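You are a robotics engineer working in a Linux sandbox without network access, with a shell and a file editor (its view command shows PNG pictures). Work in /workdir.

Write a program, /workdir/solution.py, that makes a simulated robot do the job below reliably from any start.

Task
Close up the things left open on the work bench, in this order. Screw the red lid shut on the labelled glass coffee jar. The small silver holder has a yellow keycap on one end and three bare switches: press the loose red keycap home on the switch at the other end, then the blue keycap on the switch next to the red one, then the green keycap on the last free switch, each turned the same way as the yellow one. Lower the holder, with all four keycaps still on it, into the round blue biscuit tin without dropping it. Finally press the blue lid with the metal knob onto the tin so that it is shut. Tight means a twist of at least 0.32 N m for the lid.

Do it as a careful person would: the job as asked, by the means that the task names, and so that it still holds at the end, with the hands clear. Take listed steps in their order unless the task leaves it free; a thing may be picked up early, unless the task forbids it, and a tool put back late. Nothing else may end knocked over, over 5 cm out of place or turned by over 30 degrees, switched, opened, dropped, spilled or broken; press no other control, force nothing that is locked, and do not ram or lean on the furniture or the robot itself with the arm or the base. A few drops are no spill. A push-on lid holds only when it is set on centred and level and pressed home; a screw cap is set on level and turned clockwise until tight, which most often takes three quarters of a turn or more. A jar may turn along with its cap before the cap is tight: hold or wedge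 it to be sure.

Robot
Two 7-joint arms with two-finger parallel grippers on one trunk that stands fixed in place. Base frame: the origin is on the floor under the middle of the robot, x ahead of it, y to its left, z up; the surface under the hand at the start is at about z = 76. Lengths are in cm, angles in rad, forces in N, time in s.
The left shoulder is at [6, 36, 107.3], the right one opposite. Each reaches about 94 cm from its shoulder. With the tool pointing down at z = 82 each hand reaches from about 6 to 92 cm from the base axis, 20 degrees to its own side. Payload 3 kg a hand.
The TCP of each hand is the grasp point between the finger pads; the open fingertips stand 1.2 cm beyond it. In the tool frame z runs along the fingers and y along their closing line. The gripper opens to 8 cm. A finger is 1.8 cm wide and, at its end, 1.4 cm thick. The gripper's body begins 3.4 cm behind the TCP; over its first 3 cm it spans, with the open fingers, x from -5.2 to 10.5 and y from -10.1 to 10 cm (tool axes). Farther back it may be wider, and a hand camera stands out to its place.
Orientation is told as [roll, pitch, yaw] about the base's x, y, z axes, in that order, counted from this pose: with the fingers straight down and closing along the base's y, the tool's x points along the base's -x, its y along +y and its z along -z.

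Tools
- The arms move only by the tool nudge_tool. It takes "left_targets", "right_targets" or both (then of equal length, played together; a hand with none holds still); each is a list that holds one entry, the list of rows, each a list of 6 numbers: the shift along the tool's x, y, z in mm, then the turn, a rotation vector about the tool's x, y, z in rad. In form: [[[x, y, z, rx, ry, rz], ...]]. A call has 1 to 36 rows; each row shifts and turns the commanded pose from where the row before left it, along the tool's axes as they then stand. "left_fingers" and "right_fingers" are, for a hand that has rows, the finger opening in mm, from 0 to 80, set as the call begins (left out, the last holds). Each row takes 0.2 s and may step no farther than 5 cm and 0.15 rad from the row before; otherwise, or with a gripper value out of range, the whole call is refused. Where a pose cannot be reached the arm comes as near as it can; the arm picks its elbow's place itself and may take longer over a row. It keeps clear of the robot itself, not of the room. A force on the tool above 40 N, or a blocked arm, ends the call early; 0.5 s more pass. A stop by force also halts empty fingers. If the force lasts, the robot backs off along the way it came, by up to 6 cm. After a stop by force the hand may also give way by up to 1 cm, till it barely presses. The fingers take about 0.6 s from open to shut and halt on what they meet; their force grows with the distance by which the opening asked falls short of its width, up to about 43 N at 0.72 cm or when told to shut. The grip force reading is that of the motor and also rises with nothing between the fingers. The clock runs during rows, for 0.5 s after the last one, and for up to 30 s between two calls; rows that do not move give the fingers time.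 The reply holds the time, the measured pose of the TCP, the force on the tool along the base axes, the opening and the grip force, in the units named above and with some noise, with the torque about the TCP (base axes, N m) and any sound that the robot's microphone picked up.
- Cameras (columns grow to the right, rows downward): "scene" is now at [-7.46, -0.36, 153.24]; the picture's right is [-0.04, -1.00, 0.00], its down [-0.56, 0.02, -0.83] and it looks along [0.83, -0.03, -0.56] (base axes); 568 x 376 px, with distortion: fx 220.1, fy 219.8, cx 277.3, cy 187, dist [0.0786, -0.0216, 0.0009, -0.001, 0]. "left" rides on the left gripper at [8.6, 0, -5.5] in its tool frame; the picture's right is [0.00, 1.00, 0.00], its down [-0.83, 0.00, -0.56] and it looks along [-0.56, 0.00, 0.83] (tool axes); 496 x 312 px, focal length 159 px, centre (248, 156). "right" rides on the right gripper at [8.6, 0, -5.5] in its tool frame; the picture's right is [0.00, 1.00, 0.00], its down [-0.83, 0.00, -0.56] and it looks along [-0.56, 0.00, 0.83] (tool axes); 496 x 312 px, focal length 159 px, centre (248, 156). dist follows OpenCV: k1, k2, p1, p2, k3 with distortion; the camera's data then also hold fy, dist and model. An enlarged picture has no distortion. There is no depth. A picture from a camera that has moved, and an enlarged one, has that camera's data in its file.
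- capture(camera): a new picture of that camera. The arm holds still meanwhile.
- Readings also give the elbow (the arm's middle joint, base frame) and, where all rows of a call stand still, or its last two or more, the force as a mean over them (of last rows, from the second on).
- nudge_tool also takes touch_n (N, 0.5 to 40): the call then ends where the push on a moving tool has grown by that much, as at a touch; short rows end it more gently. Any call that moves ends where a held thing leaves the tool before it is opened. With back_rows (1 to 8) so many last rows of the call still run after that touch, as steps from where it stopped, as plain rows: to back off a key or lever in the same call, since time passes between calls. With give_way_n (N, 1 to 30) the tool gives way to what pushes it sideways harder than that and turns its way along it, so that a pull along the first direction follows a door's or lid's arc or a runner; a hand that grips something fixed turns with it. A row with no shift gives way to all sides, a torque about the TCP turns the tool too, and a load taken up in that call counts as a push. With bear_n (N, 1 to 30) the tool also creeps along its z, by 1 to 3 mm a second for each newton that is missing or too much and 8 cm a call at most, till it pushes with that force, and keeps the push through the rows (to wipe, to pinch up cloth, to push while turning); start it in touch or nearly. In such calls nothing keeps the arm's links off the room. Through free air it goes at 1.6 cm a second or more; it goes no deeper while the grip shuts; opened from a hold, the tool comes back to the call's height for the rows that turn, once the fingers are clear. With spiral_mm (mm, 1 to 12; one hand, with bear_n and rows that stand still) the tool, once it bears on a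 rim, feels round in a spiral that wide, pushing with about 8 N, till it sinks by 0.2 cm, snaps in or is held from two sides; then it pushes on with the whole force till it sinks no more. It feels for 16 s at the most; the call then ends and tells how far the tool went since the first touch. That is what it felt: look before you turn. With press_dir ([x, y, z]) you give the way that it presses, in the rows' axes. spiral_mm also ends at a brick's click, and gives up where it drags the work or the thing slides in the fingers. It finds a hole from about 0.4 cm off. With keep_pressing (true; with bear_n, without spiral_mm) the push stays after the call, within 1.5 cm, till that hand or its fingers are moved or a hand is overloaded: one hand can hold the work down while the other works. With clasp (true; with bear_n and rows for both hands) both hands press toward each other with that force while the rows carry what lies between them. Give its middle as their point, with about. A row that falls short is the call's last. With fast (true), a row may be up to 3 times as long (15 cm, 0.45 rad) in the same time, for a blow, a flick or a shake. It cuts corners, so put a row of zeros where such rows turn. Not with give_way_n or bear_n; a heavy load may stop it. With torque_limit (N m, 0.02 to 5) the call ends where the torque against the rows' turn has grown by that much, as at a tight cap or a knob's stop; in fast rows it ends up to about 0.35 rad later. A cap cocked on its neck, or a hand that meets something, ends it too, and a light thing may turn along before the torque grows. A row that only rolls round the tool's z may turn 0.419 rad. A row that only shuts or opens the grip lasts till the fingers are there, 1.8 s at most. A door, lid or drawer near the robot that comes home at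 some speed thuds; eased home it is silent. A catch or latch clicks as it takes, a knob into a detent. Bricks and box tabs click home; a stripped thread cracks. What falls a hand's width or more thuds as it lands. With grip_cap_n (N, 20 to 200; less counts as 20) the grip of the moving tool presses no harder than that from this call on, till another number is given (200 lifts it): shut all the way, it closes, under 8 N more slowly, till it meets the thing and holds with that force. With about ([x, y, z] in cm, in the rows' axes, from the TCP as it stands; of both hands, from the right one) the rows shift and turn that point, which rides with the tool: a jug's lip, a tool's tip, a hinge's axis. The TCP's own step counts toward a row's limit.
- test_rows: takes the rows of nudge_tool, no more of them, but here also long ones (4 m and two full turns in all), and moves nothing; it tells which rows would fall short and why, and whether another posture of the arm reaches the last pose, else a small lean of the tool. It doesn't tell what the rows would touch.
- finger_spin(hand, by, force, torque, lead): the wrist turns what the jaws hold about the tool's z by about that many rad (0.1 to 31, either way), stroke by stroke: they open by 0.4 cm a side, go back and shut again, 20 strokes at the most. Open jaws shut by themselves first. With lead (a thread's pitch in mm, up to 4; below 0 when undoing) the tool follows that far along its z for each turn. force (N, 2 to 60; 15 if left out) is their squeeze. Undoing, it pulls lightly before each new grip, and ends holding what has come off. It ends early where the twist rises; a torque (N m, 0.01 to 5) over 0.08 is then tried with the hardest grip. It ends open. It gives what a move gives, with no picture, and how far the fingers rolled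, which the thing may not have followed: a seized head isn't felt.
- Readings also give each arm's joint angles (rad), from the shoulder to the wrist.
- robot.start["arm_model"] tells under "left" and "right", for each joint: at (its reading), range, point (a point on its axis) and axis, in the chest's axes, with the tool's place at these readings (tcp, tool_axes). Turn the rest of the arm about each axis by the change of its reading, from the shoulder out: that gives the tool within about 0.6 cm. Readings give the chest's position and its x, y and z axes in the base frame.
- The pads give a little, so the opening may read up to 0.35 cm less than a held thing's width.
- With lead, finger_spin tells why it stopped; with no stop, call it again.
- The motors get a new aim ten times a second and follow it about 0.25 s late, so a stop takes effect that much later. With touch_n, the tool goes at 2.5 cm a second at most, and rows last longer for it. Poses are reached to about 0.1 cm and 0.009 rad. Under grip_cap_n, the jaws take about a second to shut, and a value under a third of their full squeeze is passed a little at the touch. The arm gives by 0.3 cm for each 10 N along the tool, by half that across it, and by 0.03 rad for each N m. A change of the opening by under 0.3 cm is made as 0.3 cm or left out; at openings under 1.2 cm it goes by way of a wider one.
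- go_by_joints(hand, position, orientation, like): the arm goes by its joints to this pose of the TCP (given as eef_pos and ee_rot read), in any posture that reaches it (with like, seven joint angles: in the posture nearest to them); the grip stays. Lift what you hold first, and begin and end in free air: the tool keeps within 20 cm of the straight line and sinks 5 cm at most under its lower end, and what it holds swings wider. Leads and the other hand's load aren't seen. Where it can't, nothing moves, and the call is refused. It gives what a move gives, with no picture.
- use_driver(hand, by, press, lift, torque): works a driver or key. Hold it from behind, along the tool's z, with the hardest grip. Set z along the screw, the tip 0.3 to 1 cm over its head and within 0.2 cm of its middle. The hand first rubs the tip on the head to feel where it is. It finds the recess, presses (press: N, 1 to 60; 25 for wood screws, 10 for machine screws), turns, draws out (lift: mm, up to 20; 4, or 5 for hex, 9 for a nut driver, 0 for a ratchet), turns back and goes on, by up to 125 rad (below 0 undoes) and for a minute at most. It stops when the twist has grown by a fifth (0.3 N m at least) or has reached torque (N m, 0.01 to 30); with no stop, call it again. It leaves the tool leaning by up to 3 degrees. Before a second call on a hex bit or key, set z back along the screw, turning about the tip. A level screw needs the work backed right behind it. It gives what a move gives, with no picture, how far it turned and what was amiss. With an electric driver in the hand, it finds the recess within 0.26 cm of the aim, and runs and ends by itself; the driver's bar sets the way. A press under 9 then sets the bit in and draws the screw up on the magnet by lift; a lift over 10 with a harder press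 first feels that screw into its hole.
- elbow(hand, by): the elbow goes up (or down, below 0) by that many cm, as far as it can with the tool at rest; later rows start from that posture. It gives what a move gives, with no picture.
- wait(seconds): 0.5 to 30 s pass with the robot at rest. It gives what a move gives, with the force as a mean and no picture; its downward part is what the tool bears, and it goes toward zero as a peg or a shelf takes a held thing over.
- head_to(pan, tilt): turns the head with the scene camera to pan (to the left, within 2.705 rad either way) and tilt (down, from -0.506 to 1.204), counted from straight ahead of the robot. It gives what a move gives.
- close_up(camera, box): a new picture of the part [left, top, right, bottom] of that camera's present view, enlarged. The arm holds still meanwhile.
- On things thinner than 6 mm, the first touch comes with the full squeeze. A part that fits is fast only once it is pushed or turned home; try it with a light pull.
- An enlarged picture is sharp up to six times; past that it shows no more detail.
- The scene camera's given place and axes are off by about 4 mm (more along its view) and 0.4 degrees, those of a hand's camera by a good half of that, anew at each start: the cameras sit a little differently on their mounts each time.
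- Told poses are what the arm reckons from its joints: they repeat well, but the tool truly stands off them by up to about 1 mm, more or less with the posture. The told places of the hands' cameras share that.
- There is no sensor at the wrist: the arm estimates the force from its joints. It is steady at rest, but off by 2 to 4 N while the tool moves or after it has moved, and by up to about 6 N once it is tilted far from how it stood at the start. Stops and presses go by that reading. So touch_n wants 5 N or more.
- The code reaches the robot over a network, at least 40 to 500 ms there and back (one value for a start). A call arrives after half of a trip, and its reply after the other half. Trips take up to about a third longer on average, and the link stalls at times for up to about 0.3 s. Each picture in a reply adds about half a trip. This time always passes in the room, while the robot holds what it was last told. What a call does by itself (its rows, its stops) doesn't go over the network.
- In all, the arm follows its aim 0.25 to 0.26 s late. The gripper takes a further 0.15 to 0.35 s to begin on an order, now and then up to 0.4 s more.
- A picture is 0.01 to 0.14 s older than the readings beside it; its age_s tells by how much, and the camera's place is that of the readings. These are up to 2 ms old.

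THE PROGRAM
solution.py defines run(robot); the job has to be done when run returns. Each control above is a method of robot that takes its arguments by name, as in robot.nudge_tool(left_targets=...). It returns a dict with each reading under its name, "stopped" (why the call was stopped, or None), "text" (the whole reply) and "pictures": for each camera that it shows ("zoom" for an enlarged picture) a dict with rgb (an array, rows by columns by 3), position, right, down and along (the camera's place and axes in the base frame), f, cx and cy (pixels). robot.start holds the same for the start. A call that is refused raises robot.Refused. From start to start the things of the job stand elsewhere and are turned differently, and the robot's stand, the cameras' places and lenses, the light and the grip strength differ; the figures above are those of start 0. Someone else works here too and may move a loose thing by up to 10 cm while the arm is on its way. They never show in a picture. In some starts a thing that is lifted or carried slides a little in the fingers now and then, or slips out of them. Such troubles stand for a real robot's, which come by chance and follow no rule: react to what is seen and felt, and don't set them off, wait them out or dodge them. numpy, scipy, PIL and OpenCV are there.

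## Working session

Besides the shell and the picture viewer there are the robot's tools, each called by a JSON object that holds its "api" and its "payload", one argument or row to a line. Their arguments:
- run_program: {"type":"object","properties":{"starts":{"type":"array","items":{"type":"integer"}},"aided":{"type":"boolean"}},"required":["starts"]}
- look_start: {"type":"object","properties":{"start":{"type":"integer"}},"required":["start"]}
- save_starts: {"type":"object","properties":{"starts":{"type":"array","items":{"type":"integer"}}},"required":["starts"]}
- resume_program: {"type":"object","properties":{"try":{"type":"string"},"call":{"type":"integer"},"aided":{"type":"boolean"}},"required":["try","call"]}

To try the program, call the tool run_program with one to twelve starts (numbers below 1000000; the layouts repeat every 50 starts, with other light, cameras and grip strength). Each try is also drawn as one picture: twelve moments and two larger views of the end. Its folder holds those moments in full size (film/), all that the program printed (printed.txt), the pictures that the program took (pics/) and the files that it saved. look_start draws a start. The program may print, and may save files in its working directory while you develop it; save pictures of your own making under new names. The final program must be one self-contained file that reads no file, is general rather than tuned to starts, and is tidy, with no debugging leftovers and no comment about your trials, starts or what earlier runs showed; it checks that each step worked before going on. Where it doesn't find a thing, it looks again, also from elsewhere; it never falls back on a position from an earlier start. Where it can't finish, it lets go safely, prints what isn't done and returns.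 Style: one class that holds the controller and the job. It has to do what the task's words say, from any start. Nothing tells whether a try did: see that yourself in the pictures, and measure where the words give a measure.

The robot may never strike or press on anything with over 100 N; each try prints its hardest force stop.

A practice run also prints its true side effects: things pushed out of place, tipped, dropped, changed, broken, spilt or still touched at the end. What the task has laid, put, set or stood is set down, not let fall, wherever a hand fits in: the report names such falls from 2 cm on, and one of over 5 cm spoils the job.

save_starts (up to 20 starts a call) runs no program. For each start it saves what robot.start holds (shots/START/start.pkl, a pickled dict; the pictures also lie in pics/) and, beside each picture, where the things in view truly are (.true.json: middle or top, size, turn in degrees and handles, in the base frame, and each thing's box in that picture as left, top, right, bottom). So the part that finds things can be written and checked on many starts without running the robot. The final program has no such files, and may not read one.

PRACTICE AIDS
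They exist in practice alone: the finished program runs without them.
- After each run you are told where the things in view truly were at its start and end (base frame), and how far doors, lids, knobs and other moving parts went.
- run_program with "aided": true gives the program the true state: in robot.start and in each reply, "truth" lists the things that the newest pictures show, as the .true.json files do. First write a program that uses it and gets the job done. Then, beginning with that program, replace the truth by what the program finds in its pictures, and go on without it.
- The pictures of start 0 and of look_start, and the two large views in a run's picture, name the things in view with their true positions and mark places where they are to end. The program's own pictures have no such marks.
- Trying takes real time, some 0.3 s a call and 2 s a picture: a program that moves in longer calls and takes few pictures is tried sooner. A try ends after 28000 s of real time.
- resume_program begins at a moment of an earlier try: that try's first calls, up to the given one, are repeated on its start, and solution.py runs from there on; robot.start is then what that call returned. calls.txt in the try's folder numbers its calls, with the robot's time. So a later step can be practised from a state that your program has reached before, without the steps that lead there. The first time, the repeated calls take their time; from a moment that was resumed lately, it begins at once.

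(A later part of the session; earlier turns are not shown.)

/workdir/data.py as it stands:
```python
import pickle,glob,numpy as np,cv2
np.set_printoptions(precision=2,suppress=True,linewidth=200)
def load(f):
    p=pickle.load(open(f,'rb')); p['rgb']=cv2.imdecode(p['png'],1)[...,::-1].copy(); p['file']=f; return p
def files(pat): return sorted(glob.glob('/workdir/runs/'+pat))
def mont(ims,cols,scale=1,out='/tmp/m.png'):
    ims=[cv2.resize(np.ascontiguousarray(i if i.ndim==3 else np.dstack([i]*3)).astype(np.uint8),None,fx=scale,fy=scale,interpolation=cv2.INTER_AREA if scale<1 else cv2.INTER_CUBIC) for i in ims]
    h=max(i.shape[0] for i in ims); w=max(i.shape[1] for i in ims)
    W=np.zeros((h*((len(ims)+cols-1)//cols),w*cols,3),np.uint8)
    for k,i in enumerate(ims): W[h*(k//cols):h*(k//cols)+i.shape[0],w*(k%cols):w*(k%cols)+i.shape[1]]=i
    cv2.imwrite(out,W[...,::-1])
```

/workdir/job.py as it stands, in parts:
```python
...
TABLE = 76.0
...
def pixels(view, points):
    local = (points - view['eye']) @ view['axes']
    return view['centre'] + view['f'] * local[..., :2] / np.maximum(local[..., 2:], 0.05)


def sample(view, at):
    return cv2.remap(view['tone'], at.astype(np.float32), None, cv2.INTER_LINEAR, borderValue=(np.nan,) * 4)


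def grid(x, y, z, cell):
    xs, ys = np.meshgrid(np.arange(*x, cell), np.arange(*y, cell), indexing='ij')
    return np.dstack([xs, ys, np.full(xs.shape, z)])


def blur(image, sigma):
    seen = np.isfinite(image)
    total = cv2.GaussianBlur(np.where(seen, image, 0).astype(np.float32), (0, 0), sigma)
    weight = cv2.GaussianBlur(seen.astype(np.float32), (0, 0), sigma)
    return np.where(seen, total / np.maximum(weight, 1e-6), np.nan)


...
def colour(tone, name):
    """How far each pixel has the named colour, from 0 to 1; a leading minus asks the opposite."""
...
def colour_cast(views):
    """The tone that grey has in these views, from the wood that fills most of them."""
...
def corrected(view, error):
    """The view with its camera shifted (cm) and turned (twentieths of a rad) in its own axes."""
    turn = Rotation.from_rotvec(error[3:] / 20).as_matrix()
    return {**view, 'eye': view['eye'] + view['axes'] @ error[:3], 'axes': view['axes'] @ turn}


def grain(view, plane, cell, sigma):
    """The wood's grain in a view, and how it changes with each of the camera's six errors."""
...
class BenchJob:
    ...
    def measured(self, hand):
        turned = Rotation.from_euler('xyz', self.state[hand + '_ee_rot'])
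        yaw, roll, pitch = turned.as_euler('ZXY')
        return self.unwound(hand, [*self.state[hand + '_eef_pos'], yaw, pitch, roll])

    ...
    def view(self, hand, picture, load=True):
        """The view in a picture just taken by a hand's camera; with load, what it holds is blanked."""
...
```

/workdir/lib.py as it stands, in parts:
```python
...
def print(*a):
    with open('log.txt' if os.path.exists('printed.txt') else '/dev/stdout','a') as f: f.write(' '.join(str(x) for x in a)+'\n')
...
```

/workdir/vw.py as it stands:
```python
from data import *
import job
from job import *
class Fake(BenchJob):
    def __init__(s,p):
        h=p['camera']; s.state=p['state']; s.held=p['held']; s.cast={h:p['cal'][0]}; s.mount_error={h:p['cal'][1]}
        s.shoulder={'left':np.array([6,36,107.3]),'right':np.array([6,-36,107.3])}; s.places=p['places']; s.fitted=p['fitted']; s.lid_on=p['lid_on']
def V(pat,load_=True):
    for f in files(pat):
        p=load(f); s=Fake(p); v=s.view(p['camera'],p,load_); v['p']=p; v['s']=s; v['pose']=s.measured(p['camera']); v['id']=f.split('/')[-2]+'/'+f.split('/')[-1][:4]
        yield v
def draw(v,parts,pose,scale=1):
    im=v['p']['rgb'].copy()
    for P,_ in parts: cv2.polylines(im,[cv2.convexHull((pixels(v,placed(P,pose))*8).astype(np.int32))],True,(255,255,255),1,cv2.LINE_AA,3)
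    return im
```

{"api": "run_program", "payload": {
  "starts": [50,54,55,56,58,59],
  "aided": true
}}

```text
start 50: the program ran to its end; ended at 803 s after 385 calls; force stops 0; side effects: none; picture: runs/040_start50/film.png
truly, at the start (base frame, cm): coffee jar middle [53.9, 33.1, 84.1], turned 174.0 degrees; keycap holder middle [71.3, 8.0, 77.0], turned -10.0 degrees; biscuit tin middle [70.0, -17.0, 80.2], turned -90.0 degrees; lid middle [50.5, -6.0, 77.7], turned -90.0 degrees; lid middle [49.0, 24.0, 77.3], turned -90.0 degrees; blue keycap middle [61.0, 20.0, 76.5], turned 0.0 degrees; green keycap middle [69.0, 0.0, 76.5], turned 0.0 degrees; red keycap middle [69.0, 20.0, 76.5], turned 0.0 degrees; yellow keycap middle [75.1, 7.3, 78.5], turned -10.0 degrees; spare direction pad middle [58.1, -47.1, 80.3], slid to -0.0 (shut 0.0, open 0.2); test button middle [75.0, 36.2, 78.1], slid to -0.0 (shut 0.0, open 0.2); cell tester middle [75.0, 34.0, 77.8], turned -90.0 degrees; spare blue thumb stick middle [57.2, -48.9, 81.1], turned to 0.0 degrees (shut 0.0, open 22.0); spare back bumper middle [60.5, -48.0, 79.8], slid to -0.0 (shut 0.0, open 0.1); controller dock middle [89.0, -26.0, 78.1], turned -90.0 degrees
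truly, at the end (base frame, cm): coffee jar middle [53.9, 32.8, 84.1], turned 157.0 degrees; keycap holder middle [68.6, -20.8, 77.4], turned -30.0 degrees; biscuit tin middle [70.1, -16.9, 80.2], turned -90.0 degrees; cross screwdriver middle [45.0, -55.0, 77.5], turned -90.0 degrees; lid middle [53.9, 32.8, 91.3], turned 48.0 degrees; game controller middle [55.9, -52.0, 78.2], turned -90.0 degrees
truly, parts that move: spare direction pad slides from 0 (shut) to 2 (open) mm: -0 at the start, -0 to -0 on the way, -0 at the end; test button slides from 0 (shut) to 2 (open) mm: -0 at the start, -0 to -0 on the way, -0 at the end; spare blue thumb stick turns from 0 (shut) to 22 (open) degrees: 0 at the start, 0 to 0 on the way, 0 at the end; spare back bumper slides from 0 (shut) to 1 (open) mm: -0 at the start, -0 to -0 on the way, -0 at the end; spare orange thumb stick turns from 0 (shut) to 22 (open) degrees: 0 at the start, 0 to 0 on the way, 0 at the end; spare next bumper slides from 0 (shut) to 1 (open) mm: -0 at the start, -0 to -0 on the way, -0 at the end; charger switch turns from 10 (shut) to -10 (open) degrees: 10 at the start, 10 to 10 on the way, 10 at the end; kitchen scale tare button slides from 0 (shut) to 2 (open) mm: -0 at the start, -0 to -0 on the way, -0 at the end
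trouble: no way to move the green keycap to a better place
trouble: the tin is not where it was

start 54: the program ran to its end; ended at 932 s after 488 calls; force stops 0; side effects: none; picture: runs/040_start54/film.png
truly, at the start (base frame, cm): coffee jar middle [53.6, 48.9, 84.1], turned 24.0 degrees; keycap holder middle [71.9, 6.4, 77.0], turned -166.0 degrees; biscuit tin middle [70.0, -17.0, 80.2], turned -90.0 degrees; lid middle [49.0, 24.0, 77.3], turned -90.0 degrees; spare direction pad middle [58.1, -47.1, 80.3], slid to -0.0 (shut 0.0, open 0.2); lid middle [50.5, -6.0, 77.7], turned -90.0 degrees; spare back bumper middle [60.5, -48.0, 79.8], slid to -0.0 (shut 0.0, open 0.1); spare blue thumb stick middle [57.2, -48.9, 81.1], turned to 0.0 degrees (shut 0.0, open 22.0); test button middle [75.0, 36.2, 78.1], slid to -0.0 (shut 0.0, open 0.2); blue keycap middle [61.0, 20.0, 76.5], turned 0.0 degrees; green keycap middle [69.0, 0.0, 76.5], turned 0.0 degrees; controller dock middle [89.0, -26.0, 78.1], turned -90.0 degrees; cell tester middle [75.0, 34.0, 77.8], turned -90.0 degrees; charger switch middle [77.0, 46.6, 78.9], turned to 10.0 degrees (shut 10.0, open -10.0); kitchen scale middle [77.0, -47.0, 76.9], turned -90.0 degrees; red keycap middle [69.0, 20.0, 76.5], turned 0.0 degrees
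truly, at the end (base frame, cm): coffee jar middle [53.7, 49.0, 84.1], turned -12.0 degrees; keycap holder middle [68.3, -20.8, 77.4], turned 151.0 degrees; biscuit tin middle [70.2, -16.6, 80.2], turned -90.0 degrees; lid middle [53.7, 49.0, 91.3], turned 77.0 degrees; cross screwdriver middle [45.0, -55.0, 77.5], turned -90.0 degrees; spare orange thumb stick middle [57.2, -54.6, 81.1], turned to 0.0 degrees (shut 0.0, open 22.0); spare blue thumb stick middle [57.2, -48.9, 81.1], turned to 0.0 degrees (shut 0.0, open 22.0); game controller middle [55.9, -52.0, 78.2], turned -90.0 degrees; spare direction pad middle [58.1, -47.1, 80.3], slid to -0.0 (shut 0.0, open 0.2)
truly, parts that move: spare direction pad slides from 0 (shut) to 2 (open) mm: -0 at the start, -0 to -0 on the way, -0 at the end; spare back bumper slides from 0 (shut) to 1 (open) mm: -0 at the start, -0 to -0 on the way, -0 at the end; spare blue thumb stick turns from 0 (shut) to 22 (open) degrees: 0 at the start, 0 to 0 on the way, 0 at the end; test button slides from 0 (shut) to 2 (open) mm: -0 at the start, -0 to -0 on the way, -0 at the end; charger switch turns from 10 (shut) to -10 (open) degrees: 10 at the start, 10 to 10 on the way, 10 at the end; spare orange thumb stick turns from 0 (shut) to 22 (open) degrees: 0 at the start, 0 to 0 on the way, 0 at the end; spare next bumper slides from 0 (shut) to 1 (open) mm: -0 at the start, -0 to -0 on the way, -0 at the end; kitchen scale tare button slides from 0 (shut) to 2 (open) mm: -0 at the start, -0 to -0 on the way, -0 at the end
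trouble: the jar is not where it was
trouble: the red keycap is not where it was

start 55: the program ran to its end; ended at 1281 s after 743 calls; force stops 1, the hardest at 40 N; side effects: none; picture: runs/040_start55/film.png
truly, at the start (base frame, cm): coffee jar middle [55.4, 28.8, 84.1], turned 157.0 degrees; keycap holder middle [63.9, 9.9, 77.0], turned 173.0 degrees; biscuit tin middle [65.0, -17.0, 80.2], turned -90.0 degrees; blue keycap middle [56.0, 20.0, 76.5], turned 0.0 degrees; yellow keycap middle [60.0, 10.4, 78.5], turned 173.0 degrees; red keycap middle [64.0, 20.0, 76.5], turned 0.0 degrees; lid middle [44.0, 24.0, 77.3], turned -90.0 degrees; test button middle [70.0, 36.2, 78.1], slid to -0.0 (shut 0.0, open 0.2); cell tester middle [70.0, 34.0, 77.8], turned -90.0 degrees; spare direction pad middle [53.1, -47.1, 80.3], slid to -0.0 (shut 0.0, open 0.2); spare blue thumb stick middle [52.2, -48.9, 81.1], turned to 0.0 degrees (shut 0.0, open 22.0); spare back bumper middle [55.5, -48.0, 79.8], slid to -0.0 (shut 0.0, open 0.1); lid middle [45.5, -6.0, 77.7], turned -90.0 degrees; charger switch middle [72.0, 46.6, 78.9], turned to 10.0 degrees (shut 10.0, open -10.0); green keycap middle [64.0, 0.0, 76.5], turned 0.0 degrees; spare orange thumb stick middle [52.2, -54.6, 81.1], turned to 0.0 degrees (shut 0.0, open 22.0)
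truly, at the end (base frame, cm): coffee jar middle [55.8, 29.0, 84.1], turned 146.0 degrees; keycap holder middle [62.8, -20.2, 77.4], turned 135.0 degrees; biscuit tin middle [65.7, -16.4, 80.2], turned -90.0 degrees; cross screwdriver middle [40.0, -55.0, 77.5], turned -90.0 degrees; game controller middle [50.9, -52.0, 78.2], turned -90.0 degrees; lid middle [55.8, 29.0, 91.3], turned 75.0 degrees
truly, parts that move: test button slides from 0 (shut) to 2 (open) mm: -0 at the start, -0 to -0 on the way, -0 at the end; spare direction pad slides from 0 (shut) to 2 (open) mm: -0 at the start, -0 to -0 on the way, -0 at the end; spare blue thumb stick turns from 0 (shut) to 22 (open) degrees: 0 at the start, 0 to 0 on the way, 0 at the end; spare back bumper slides from 0 (shut) to 1 (open) mm: -0 at the start, -0 to -0 on the way, -0 at the end; charger switch turns from 10 (shut) to -10 (open) degrees: 10 at the start, 10 to 10 on the way, 10 at the end; spare orange thumb stick turns from 0 (shut) to 22 (open) degrees: 0 at the start, 0 to 0 on the way, 0 at the end; spare next bumper slides from 0 (shut) to 1 (open) mm: -0 at the start, -0 to -0 on the way, -0 at the end; kitchen scale tare button slides from 0 (shut) to 2 (open) mm: -0 at the start, -0 to -0 on the way, -0 at the end
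trouble: the jar is not where it was
trouble: the holder is not where it was
trouble: the green keycap is not where it was
trouble: the holder is not where it was

start 56: the program ran to its end; ended at 775 s after 413 calls; force stops 0; side effects: none; picture: runs/040_start56/film.png
truly, at the start (base frame, cm): coffee jar middle [48.4, 26.8, 84.1], turned 121.0 degrees; keycap holder middle [72.1, -1.0, 77.0], turned 27.0 degrees; biscuit tin middle [70.0, -27.0, 80.2], turned -90.0 degrees; lid middle [49.0, 14.0, 77.3], turned -90.0 degrees; blue keycap middle [61.0, 10.0, 76.5], turned 0.0 degrees; red keycap middle [69.0, 10.0, 76.5], turned 0.0 degrees; lid middle [50.5, -16.0, 77.7], turned -90.0 degrees; cell tester middle [75.0, 24.0, 77.8], turned -90.0 degrees; notebook middle [98.8, -29.1, 127.6], turned -93.0 degrees; yellow keycap middle [75.6, 0.7, 78.5], turned 27.0 degrees; green keycap middle [69.0, -10.0, 76.5], turned 0.0 degrees; spare direction pad middle [58.1, -57.1, 80.3], slid to -0.0 (shut 0.0, open 0.2); charger switch middle [77.0, 36.6, 78.9], turned to 10.0 degrees (shut 10.0, open -10.0); spare blue thumb stick middle [57.2, -59.0, 81.1], turned to 0.0 degrees (shut 0.0, open 22.0)
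truly, at the end (base frame, cm): coffee jar middle [48.4, 26.9, 84.1], turned 107.0 degrees; keycap holder middle [65.6, -29.0, 77.4], turned -60.0 degrees; biscuit tin middle [70.0, -27.0, 80.2], turned -90.0 degrees; cross screwdriver middle [45.0, -65.0, 77.5], turned -90.0 degrees; lid middle [48.4, 26.9, 91.4], turned 24.0 degrees; spare orange thumb stick middle [57.2, -64.7, 81.1], turned to 0.0 degrees (shut 0.0, open 22.0); game controller middle [55.9, -62.0, 78.2], turned -90.0 degrees
truly, parts that move: spare direction pad slides from 0 (shut) to 2 (open) mm: -0 at the start, -0 to -0 on the way, -0 at the end; charger switch turns from 10 (shut) to -10 (open) degrees: 10 at the start, 10 to 10 on the way, 10 at the end; spare blue thumb stick turns from 0 (shut) to 22 (open) degrees: 0 at the start, 0 to 0 on the way, 0 at the end; spare orange thumb stick turns from 0 (shut) to 22 (open) degrees: 0 at the start, 0 to 0 on the way, 0 at the end; spare back bumper slides from 0 (shut) to 1 (open) mm: -0 at the start, -0 to -0 on the way, -0 at the end; test button slides from 0 (shut) to 2 (open) mm: -0 at the start, -0 to -0 on the way, -0 at the end; tester bay spring slides from 0 (shut) to 3 (open) mm: -0 at the start, -0 to -0 on the way, -0 at the end; spray bottle trigger turns from 0 (shut) to 20 (open) degrees: -0 at the start, -0 to -0 on the way, -0 at the end
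trouble: the red keycap is not where it was
trouble: the holder is not where it was

start 58: the program ran to its end; ended at 1106 s after 530 calls; force stops 0; side effects: none; picture: runs/040_start58/film.png
truly, at the start (base frame, cm): coffee jar middle [40.8, 29.8, 84.1], turned 144.0 degrees; keycap holder middle [67.0, 7.9, 77.0], turned -157.0 degrees; biscuit tin middle [65.0, -22.0, 80.2], turned -90.0 degrees; lid middle [44.0, 19.0, 77.3], turned -90.0 degrees; notebook middle [93.8, -24.1, 127.6], turned -93.0 degrees; blue keycap middle [56.0, 15.0, 76.5], turned 0.0 degrees; green keycap middle [64.0, -5.0, 76.5], turned 0.0 degrees; red keycap middle [64.0, 15.0, 76.5], turned 0.0 degrees; test button middle [70.0, 31.2, 78.1], slid to -0.0 (shut 0.0, open 0.2); lid middle [45.5, -11.0, 77.7], turned -90.0 degrees; cell tester middle [70.0, 29.0, 77.8], turned -90.0 degrees; yellow keycap middle [63.4, 6.3, 78.5], turned -157.0 degrees; controller dock middle [84.0, -31.0, 78.1], turned -90.0 degrees; microfibre cloth middle [90.9, 32.4, 127.0], its own corners [[77.4, 49.3, 122.8], [77.9, 17.1, 122.3], [106.2, 16.1, 127.4], [106.4, 48.5, 127.3]], 94% lying open; charger switch middle [72.0, 41.6, 78.9], turned to 10.0 degrees (shut 10.0, open -10.0); ramekin middle [89.0, -15.5, 78.3], turned -90.0 degrees
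truly, at the end (base frame, cm): coffee jar middle [41.0, 29.9, 84.1], turned 133.0 degrees; keycap holder middle [62.7, -25.3, 77.4], turned 135.0 degrees; biscuit tin middle [65.6, -21.5, 80.2], turned -90.0 degrees; cross screwdriver middle [40.0, -60.0, 77.5], turned -90.0 degrees; lid middle [41.0, 29.9, 91.3], turned 16.0 degrees; game controller middle [50.9, -57.0, 78.2], turned -90.0 degrees
truly, parts that move: test button slides from 0 (shut) to 2 (open) mm: -0 at the start, -0 to -0 on the way, -0 at the end; charger switch turns from 10 (shut) to -10 (open) degrees: 10 at the start, 10 to 10 on the way, 10 at the end; spare blue thumb stick turns from 0 (shut) to 22 (open) degrees: 0 at the start, 0 to 0 on the way, 0 at the end; spare orange thumb stick turns from 0 (shut) to 22 (open) degrees: 0 at the start, 0 to 0 on the way, 0 at the end; spare direction pad slides from 0 (shut) to 2 (open) mm: -0 at the start, -0 to -0 on the way, -0 at the end; spare back bumper slides from 0 (shut) to 1 (open) mm: -0 at the start, -0 to -0 on the way, -0 at the end; spare next bumper slides from 0 (shut) to 1 (open) mm: -0 at the start, -0 to -0 on the way, -0 at the end; spare brake trigger slides from 0 (shut) to 4 (open) mm: -0 at the start, -0 to -0 on the way, -0 at the end
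trouble: the holder is not where it was
trouble: the blue keycap is not where it was
trouble: the holder is not where it was
trouble: the holder is not where it was
trouble: the holder did not get down to the floor of the tin

start 59: the program ran to its end; ended at 552 s after 246 calls; force stops 0; side effects: none; picture: runs/040_start59/film.png
truly, at the start (base frame, cm): coffee jar middle [63.4, 38.5, 84.1], turned 48.0 degrees; keycap holder middle [69.1, 3.8, 77.0], turned 20.0 degrees; biscuit tin middle [70.0, -27.0, 80.2], turned -90.0 degrees; lid middle [49.0, 14.0, 77.3], turned -90.0 degrees; lid middle [50.5, -16.0, 77.7], turned -90.0 degrees; blue keycap middle [61.0, 10.0, 76.5], turned 0.0 degrees; green keycap middle [69.0, -10.0, 76.5], turned 0.0 degrees; notebook middle [98.8, -29.1, 127.6], turned -93.0 degrees; red keycap middle [69.0, 10.0, 76.5], turned 0.0 degrees; cell tester middle [75.0, 24.0, 77.8], turned -90.0 degrees; power bank box middle [92.8, -0.6, 136.5], turned -69.0 degrees
truly, at the end (base frame, cm): coffee jar middle [63.4, 38.5, 84.1], turned 48.0 degrees; keycap holder middle [69.1, 3.8, 77.0], turned 20.0 degrees; biscuit tin middle [70.0, -27.0, 80.2], turned -90.0 degrees; cross screwdriver middle [45.0, -65.0, 77.5], turned -90.0 degrees; spare blue thumb stick middle [57.2, -59.0, 81.1], turned to 0.0 degrees (shut 0.0, open 22.0); spare orange thumb stick middle [57.2, -64.7, 81.1], turned to 0.0 degrees (shut 0.0, open 22.0); game controller middle [55.9, -62.0, 78.2], turned -90.0 degrees
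truly, parts that move: spare blue thumb stick turns from 0 (shut) to 22 (open) degrees: 0 at the start, 0 to 0 on the way, 0 at the end; spare orange thumb stick turns from 0 (shut) to 22 (open) degrees: 0 at the start, 0 to 0 on the way, 0 at the end; spare direction pad slides from 0 (shut) to 2 (open) mm: -0 at the start, -0 to -0 on the way, -0 at the end; spare back bumper slides from 0 (shut) to 1 (open) mm: -0 at the start, -0 to -0 on the way, -0 at the end; charger switch turns from 10 (shut) to -10 (open) degrees: 10 at the start, 10 to 10 on the way, 10 at the end; test button slides from 0 (shut) to 2 (open) mm: -0 at the start, -0 to -0 on the way, -0 at the end; tester bay spring slides from 0 (shut) to 3 (open) mm: -0 at the start, -0 to -0 on the way, -0 at the end; spare brake trigger slides from 0 (shut) to 4 (open) mm: -0 at the start, -0 to -0 on the way, -0 at the end
trouble: the red lid is not where it was
trouble: the red lid is not where it was
trouble: the red lid is not where it was
trouble: the red lid is not where it was
trouble: the red lid is not where it was
trouble: the red lid is not where it was
not done: screwing the jar shut
not done: fitting the red keycap
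not done: fitting the blue keycap
not done: fitting the green keycap
not done: lowering the holder into the tin
not done: shutting the tin
not done: standing the jar back
```

```bash
cd /workdir; grep "FAKE\|TROUBLE\|FOUND\|search\|locate\|ERR\|mount" runs/040_start59/log.txt | sed 's/  */ /g' | cut -c1-230 | head -50; echo; grep -A14 "FAKE MOVE pack" runs/040_start58/log.txt | sed 's/  */ /g' | cut -c1-230;  python3 -c "
from data import *
mont([load(f)['rgb'] for f in files('040_start59/p*z_redlid*')[:4]],2,1)"
```

```text
 mount_error [-0.03 -0.23 -0.43 -0.36 0.08 0.03]
 mount_error [ 0.27 -0.13 -0.28 0. -0.02 0.1 ]
 search ['jar'] 0.32 [63.5 38. 0. ]
 search ['shut jar'] 0.36 [ 74.5 -21. 0. ]
 search ['red lid'] 0.81 [49. 14. 0.]
 search ['tin'] 0.66 [ 70.25 -27.5 0. ]
 search ['blue lid'] 0.92 [ 50.25 -16.5 0. ]
 search ['holder'] 0.71 [69. 3.5 0.35]
 search ['red keycap'] 0.94 [69. 9.75 0. ]
 search ['raised red keycap'] 0.00 [70.25 3.5 0. ]
 search ['green keycap'] 0.79 [ 69. -10.25 0. ]
 search ['raised green keycap'] 0.00 [ 25. -60. 0.]
 search ['blue keycap'] 0.95 [61. 9.75 0. ]
 search ['raised blue keycap'] 0.00 [65.25 2.25 0. ]
 locate Q 0.44 [63.87 38.11 76. 0. 0. 0. ]
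 ERR left jar [ 0.47 -0.39] yaw 0.000 tilt 0 seen 0.0 76.0 [76.0, 92.3]
 FOUND ['jar [ 0.47 -0.39] yaw 0.000 tilt 0', 'red lid [0. 0.] yaw 0.000 tilt 0', 'tin [ 0.25 -0.5 ] yaw 0.000 tilt 0', 'blue lid [-0.25 -0.5 ] yaw 0.000 tilt 0', 'holder [-0.1 -0.3] yaw 0.000 tilt 0', 'red keycap [ 0. -0.25] yaw 
 mount_error [-0.02 0.03 -0.14 -0.01 0.01 0. ]
 mount_error [ 0.06 0.24 -0.08 0.11 -0.03 0.01]
 locate Q 0.63 [69.1 3.77 76. 0.35 0. 0. ]
 ERR left holder [ 0. -0.03] yaw 0.001 tilt 0 seen 0.0 76.0 [76.0, 77.9]
 locate Q 0.53 [69.25 3.68 76. 0.34 0. 0. ]
 ERR left holder [ 0.15 -0.12] yaw -0.008 tilt 0 seen 0.0 76.0 [76.0, 77.9]
 locate Q 0.57 [69.23 3.84 76. 0.36 0. 0. ]
 ERR left holder [0.13 0.04] yaw 0.008 tilt 0 seen 0.0 76.0 [76.0, 77.9]
 locate Q 0.36 [48.88 13.95 76. 0. 0. 0. ]
 ERR left red lid [0. 0.] yaw 0.000 tilt 0 seen 0.0 76.0 [76.0, 78.6]
TROUBLE the red lid is not where it was
 search ['jar'] 0.32 [63.25 37.75 0. ]
 search ['shut jar'] 0.46 [ 51. -48.75 0. ]
 search ['red lid'] 0.80 [49. 14. 0.]
 search ['tin'] 0.67 [ 70.25 -27.5 0. ]
 search ['blue lid'] 0.93 [ 50.5 -16.5 0. ]
 search ['holder'] 0.72 [69. 3.5 0.35]
 search ['red keycap'] 0.89 [69. 9.75 0. ]
 search ['raised red keycap'] 0.00 [64.5 1. 0. ]
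 search ['green keycap'] 0.73 [ 69. -10.5 0. ]
 search ['raised green keycap'] 0.00 [ 25. -60. 0.]
 search ['blue keycap'] 0.93 [61. 9.75 0. ]
 search ['raised blue keycap'] 0.00 [65. 2. 0.]
 locate Q 0.47 [63.86 38.12 76. 0. 0. 0. ]
 ERR left jar [ 0.46 -0.38] yaw 0.000 tilt 0 seen 0.0 76.0 [76.0, 92.3]
 FOUND ['jar [ 0.46 -0.38] yaw 0.000 tilt 0', 'red lid [0. 0.] yaw 0.000 tilt 0', 'tin [ 0.25 -0.5 ] yaw 0.000 tilt 0', 'blue lid [ 0. -0.5] yaw 0.000 tilt 0', 'holder [-0.1 -0.3] yaw 0.000 tilt 0', 'red keycap [ 0. -0.25] yaw 0.0
 locate Q 0.38 [49.21 13.89 76. 0. 0. 0. ]
 ERR left red lid [0. 0.] yaw 0.000 tilt 0 seen 0.0 76.0 [76.0, 78.6]
TROUBLE the red lid is not where it was
 search ['jar'] 0.32 [63.5 38.25 0. ]
 search ['shut jar'] 0.27 [ 75. -23.25 0. ]
 search ['red lid'] 0.79 [49. 14.25 0. ]
 search ['tin'] 0.65 [ 70.25 -27.5 0. ]

FAKE MOVE pack tin [-0.51 2.45 0. 0. ]
437 902.9 r travel<travel<pack_holder [ 63.93 -22.04 88.54 2.1 0.26 -0. ] F [-1.5, -0.2, -1.5] Tz -0.11 g 4.17 23.0 ([63.3, -21.0, 87.5], 0) 
438 close_up right tin
 locate Q 0.60 [ 65.02 -22.05 76. 0. 0. 0. ]
 ERR right tin [ 0.02 -0.05] yaw 0.000 tilt 0 seen 0.0 76.0 [76.0, 84.5]
439 904.9 r pack_holder<_run_code<_run_module_as_main [ 63.84 -21.98 88.53 2.1 0.25 0.38] F [-3.0, 1.4, -3.2] Tz -0.25 g 4.17 23.0 ([62.9, -21.1, 87.6], 22) 
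440 905.7 r settle<pack_holder<_run_code [ 63.97 -22. 88.58 2.09 0.26 0.39] F [-2.7, 0.6, -3.5] Tz -0.26 g 4.17 23.7 ([63.0, -21.1, 87.7], 22) 
441 909.6 r pack_holder<_run_code<_run_module_as_main [ 63.25 -22.55 84.68 2.09 0.26 0.38] F [-4.8, 1.0, -0.3] Tz -0.1 g 4.17 23.4 ([62.3, -21.7, 83.8], 22) ['stopped in row 16 (right hand): the force on the tool changed by as muc
442 911.4 r pack_holder<_run_code<_run_module_as_main [ 63.96 -21.99 88.58 2.09 0.26 0.39] F [-2.1, 0.0, -2.6] Tz -0.15 g 4.17 22.5 ([63.0, -21.1, 87.7], 22) 
443 912.6 r pack_holder<_run_code<_run_module_as_main [ 63.98 -21.92 88.65 2.09 0.26 0.01] F [-1.8, -0.5, -2.7] Tz -0.25 g 4.17 23.3 ([63.3, -20.9, 87.6], 0) 
TROUBLE the holder did not get down to the floor of the tin
PRINT trouble: the holder did not get down to the floor of the tin
444 919.0 r travel<travel<set_down [68.17 8.39 78.44 3.56 0.25 0. ] F [-0.2, -1.0, -0.3] Tz -0.17 g 4.17 22.7 ([67.0, 7.9, 77.4], 1) 
445 919.9 r settle<travel<travel [68.07 8.39 78.44 3.56 0.26 0. ] F [-0.1, -1.0, -0.5] Tz -0.12 g 4.17 23.4 ([66.9, 7.9, 77.4], 0) 
446 922.0 r lower<set_down<recover [68.16 8.39 78.01 3.56 0.26 0. ] F [0.0, -1.1, -1.5] Tz -0.06 g 4.17 23.2 ([67.0, 7.9, 77.0], 0) ['stopped in row 6 (right hand): the force on the tool changed by as much as was asked; the comman
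```

View /tmp/m.png

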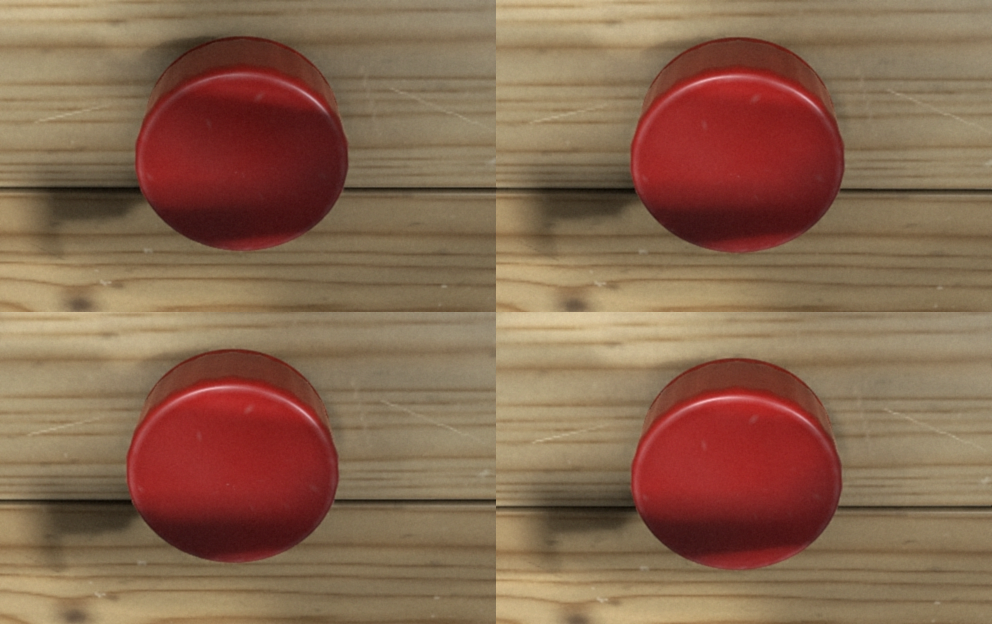

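```bash
cd /workdir; cat > cal3.py <<'E'
from vw import *
import sys
def views(run,hand):
    out=[]
    for f in sorted(files(run+'/p0[0-5]*_%s_w_*'%hand)):
        p=load(f)
        if len(out)>=10: break
        p['cal']=(np.zeros(3,np.float32),np.zeros(6)); s=Fake(p); v=s.view(hand,p); v['p']=p; v['pose']=s.measured(hand); out.append(v)
    cast=colour_cast(out[:6])
    return [{**v,'tone':v['tone']-cast} for v in out]
def me(views,error,sigmas,prior=300,verbose=True):
    plane,error,prior=grid((36, 96), (-45, 65), TABLE, 0.2),np.array(error,float),prior*np.eye(6)
    for sigma in sigmas:
        grains = [grain(corrected(view, error), plane, 0.2, sigma) for view in views]
        rows = [first - second for first, second in combinations(grains, 2)]
        rows = np.vstack([part[np.isfinite(part).all(axis=1)] for part in rows])
        weighted = (rows[:, 1:] / (1 + (rows[:, :1] / 0.7) ** 2)).T
        error += 1.3 * np.linalg.solve(weighted @ rows[:, 1:] + prior, weighted @ rows[:, 0] - prior @ error)
        if verbose: print(sigma,error,len(rows),'res %.3f'%np.median(abs(rows[:,0])))
    return error
if __name__=='__main__':
    W=views('040_start59','left'); print([v['pose'] for v in W])
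    me(W[:6],np.zeros(6),(0.7, 0.7, 0.7, 0.4, 0.4, 0.4, 0.2, 0.2, 0.2, 0.2))
    e=me(W,np.zeros(6),(0.7, 0.7, 0.7, 0.4, 0.4, 0.4)+(0.2,)*10)
    mont([v['p']['rgb'] for v in W],4,.65)
E
python3 cal3.py
```

```text
[array([ 53.94,  39.96, 105.97,  -0.  ,   0.  ,   0.  ]), array([ 53.95,  39.98, 106.01,  -2.7 ,   0.01,  -0.  ]), array([ 56.03,  17.07, 100.  ,  -2.9 ,   0.  ,   0.  ]), array([ 56.01,  17.03, 100.02,  -1.45,   0.  ,   0.01]), array([ 55.99,  17.02, 100.04,  -0.  ,   0.  ,   0.  ]), array([ 56.  ,  17.06, 100.05,   1.45,   0.  ,  -0.  ]), array([63.47,  5.38, 82.02,  1.21, -0.  ,  0.  ]), array([63.49,  5.39, 82.06, -0.39,  0.  ,  0.  ]), array([63.49,  5.42, 82.06, -1.99,  0.  ,  0.  ]), array([63.46,  5.37, 82.04, -3.59,  0.  ,  0.  ])]
0.7 [ 0.03 -0.16  0.06 -0.17  0.02  0.02] 106902 res 0.435
0.7 [-0.01 -0.2   0.02 -0.23  0.04  0.03] 105504 res 0.373
0.7 [-0.03 -0.22 -0.03 -0.26  0.06  0.04] 105270 res 0.365
0.4 [-0.01 -0.2  -0.11 -0.28  0.06  0.02] 105249 res 0.337
0.4 [-0.01 -0.2  -0.17 -0.29  0.06  0.02] 105231 res 0.328
0.4 [-0.02 -0.2  -0.24 -0.31  0.07  0.02] 105757 res 0.328
0.2 [-0.02 -0.2  -0.29 -0.32  0.07  0.02] 106187 res 0.302
0.2 [-0.02 -0.21 -0.34 -0.34  0.07  0.02] 106381 res 0.303
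0.2 [-0.03 -0.22 -0.38 -0.35  0.07  0.03] 106492 res 0.307
0.2 [-0.03 -0.23 -0.43 -0.36  0.08  0.03] 106576 res 0.311
0.7 [ 0.01 -0.01  0.03 -0.1   0.03  0.01] 142424 res 0.466
0.7 [-0.01  0.01  0.01 -0.12  0.05  0.01] 141521 res 0.405
0.7 [-0.01  0.03 -0.02 -0.13  0.06  0.01] 141658 res 0.395
0.4 [ 0.01  0.07 -0.04 -0.13  0.06  0.01] 141973 res 0.336
0.4 [ 0.02  0.1  -0.06 -0.12  0.06  0.01] 142447 res 0.324
0.4 [ 0.03  0.11 -0.06 -0.12  0.06  0.01] 142852 res 0.322
0.2 [ 0.03  0.12 -0.06 -0.11  0.06  0.01] 143028 res 0.274
0.2 [ 0.03  0.13 -0.05 -0.11  0.06  0.01] 143026 res 0.271
0.2 [ 0.03  0.14 -0.04 -0.1   0.06  0.01] 143083 res 0.269
0.2 [ 0.04  0.15 -0.02 -0.09  0.06  0.01] 143003 res 0.267
0.2 [ 0.04  0.15 -0.01 -0.09  0.06  0.01] 142989 res 0.266
0.2 [ 0.04  0.16 -0.   -0.09  0.06  0.01] 142873 res 0.265
0.2 [ 0.04  0.16  0.01 -0.08  0.06  0.01] 142753 res 0.264
0.2 [ 0.04  0.16  0.02 -0.08  0.06  0.01] 142429 res 0.263
0.2 [ 0.04  0.17  0.03 -0.07  0.06  0.01] 142304 res 0.262
0.2 [ 0.04  0.17  0.04 -0.07  0.06  0.01] 142240 res 0.262
```

View /tmp/m.png

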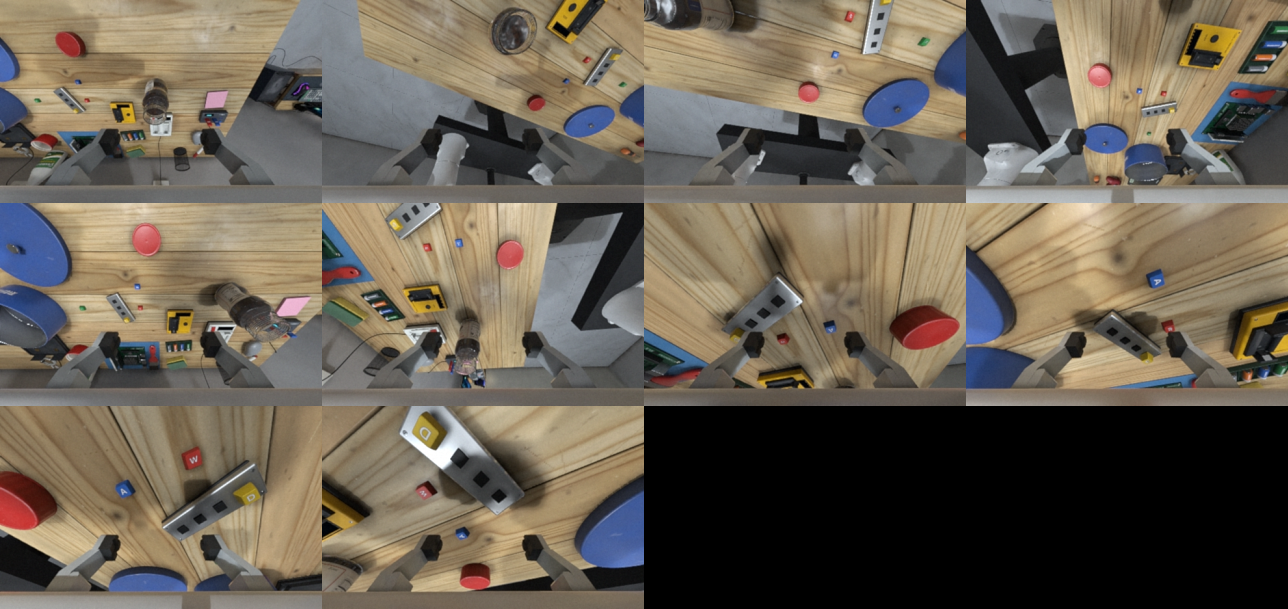

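```bash
cd /workdir; cat > cal4.py <<'E'
from cal3 import *
def grain2(view, plane, cell, sigma):
    tone, rays = sample(view, pixels(view, plane)), plane - view['eye']
    wood = (colour(tone, 'wood') > 0.5) & (np.linalg.norm(rays, axis=2) < -1.6 * rays[..., 2])
    wood = cv2.morphologyEx(wood.astype(np.uint8), cv2.MORPH_CLOSE, np.ones((3, 3)))
    light = np.where(cv2.erode(wood, np.ones((5, 5))), tone.mean(axis=2), np.nan)
    pattern = blur(light, sigma / cell) - blur(light, 3 * sigma / cell)
    pattern /= np.sqrt(blur(pattern ** 2, 2 / cell) + 1e-5)
    layers = np.dstack([pattern, *np.gradient(pattern, cell)])[::2, ::2].reshape(-1, 3)
    spots, shifts = plane[::2, ::2].reshape(-1, 3), []
    for step in 0.01 * np.eye(6):
        moved = corrected(view, step)
        turned = (spots - view['eye']) @ view['axes'] @ moved['axes'].T
        shifts.append((moved['eye'] + turned * (TABLE - moved['eye'][2]) / turned[:, 2:] - spots)[:, :2] / 0.01)
    return layers, np.dstack(shifts)
def me2(views,error,sigmas,prior=300,verbose=True,gain=1.3):
    plane,error,prior=grid((36, 96), (-45, 65), TABLE, 0.2),np.array(error,float),prior*np.eye(6)
    for sigma in sigmas:
        grains = [grain2(corrected(view, error), plane, 0.2, sigma) for view in views]
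        rows=[]
        for (a,sa),(b,sb) in combinations(grains,2):
            both=np.isfinite(a+b).all(axis=1)
            rows.append(np.c_[a[both,0]-b[both,0],np.einsum('ni,nij->nj',(a+b)[both,1:]/2,sa[both]-sb[both])])
        rows=np.vstack(rows)
        weighted = (rows[:, 1:] / (1 + (rows[:, :1] / 0.7) ** 2)).T
        error += gain * np.linalg.solve(weighted @ rows[:, 1:] + prior, weighted @ rows[:, 0] - prior @ error)
        if verbose: print(sigma,error,len(rows),'res %.3f'%np.median(abs(rows[:,0])))
    return error
if __name__=='__main__':
    import time
    W=views('040_start59','left'); t=time.time()
    me2(W[:6],np.zeros(6),(0.7, 0.7, 0.7, 0.4, 0.4, 0.4, 0.2, 0.2, 0.2, 0.2)); print(time.time()-t)
    e=me2(W,np.zeros(6),(0.7, 0.7, 0.7, 0.4, 0.4, 0.4)+(0.2,)*6)
E
python3 cal4.py
```

```text
0.7 [ 0.01 -0.16  0.04 -0.19  0.03  0.03] 106902 res 0.435
0.7 [-0.02 -0.16 -0.04 -0.23  0.05  0.04] 105526 res 0.369
0.7 [-0.04 -0.17 -0.11 -0.25  0.06  0.04] 105672 res 0.363
0.4 [-0.02 -0.11 -0.26 -0.26  0.06  0.02] 105828 res 0.331
0.4 [-0.01 -0.09 -0.36 -0.27  0.06  0.02] 106855 res 0.322
0.4 [-0.02 -0.08 -0.43 -0.28  0.07  0.02] 107266 res 0.324
0.2 [-0.01 -0.05 -0.54 -0.29  0.06  0.03] 107472 res 0.298
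0.2 [-0.   -0.03 -0.64 -0.29  0.06  0.04] 108161 res 0.298
0.2 [-0.   -0.02 -0.72 -0.3   0.06  0.04] 108724 res 0.299
0.2 [-0.   -0.   -0.79 -0.31  0.06  0.04] 109751 res 0.302
1.8470747470855713
0.7 [-0.01  0.    0.02 -0.11  0.05  0.01] 142424 res 0.466
0.7 [-0.02  0.04  0.   -0.12  0.07  0.01] 141696 res 0.400
0.7 [-0.02  0.06 -0.01 -0.12  0.07  0.01] 141913 res 0.393
0.4 [ 0.01  0.1  -0.03 -0.12  0.06  0.01] 142034 res 0.330
0.4 [ 0.02  0.12 -0.03 -0.11  0.06  0.01] 142393 res 0.322
0.4 [ 0.02  0.13 -0.01 -0.1   0.06  0.01] 142573 res 0.320
0.2 [ 0.03  0.14  0.   -0.09  0.06  0.01] 142522 res 0.269
0.2 [ 0.03  0.15  0.03 -0.08  0.06  0.01] 142138 res 0.266
0.2 [ 0.04  0.16  0.05 -0.08  0.06  0.01] 142079 res 0.264
0.2 [ 0.04  0.17  0.06 -0.07  0.06  0.01] 141922 res 0.262
0.2 [ 0.04  0.17  0.08 -0.06  0.06  0.01] 141786 res 0.260
0.2 [ 0.04  0.18  0.09 -0.05  0.06  0.  ] 141738 res 0.258
```

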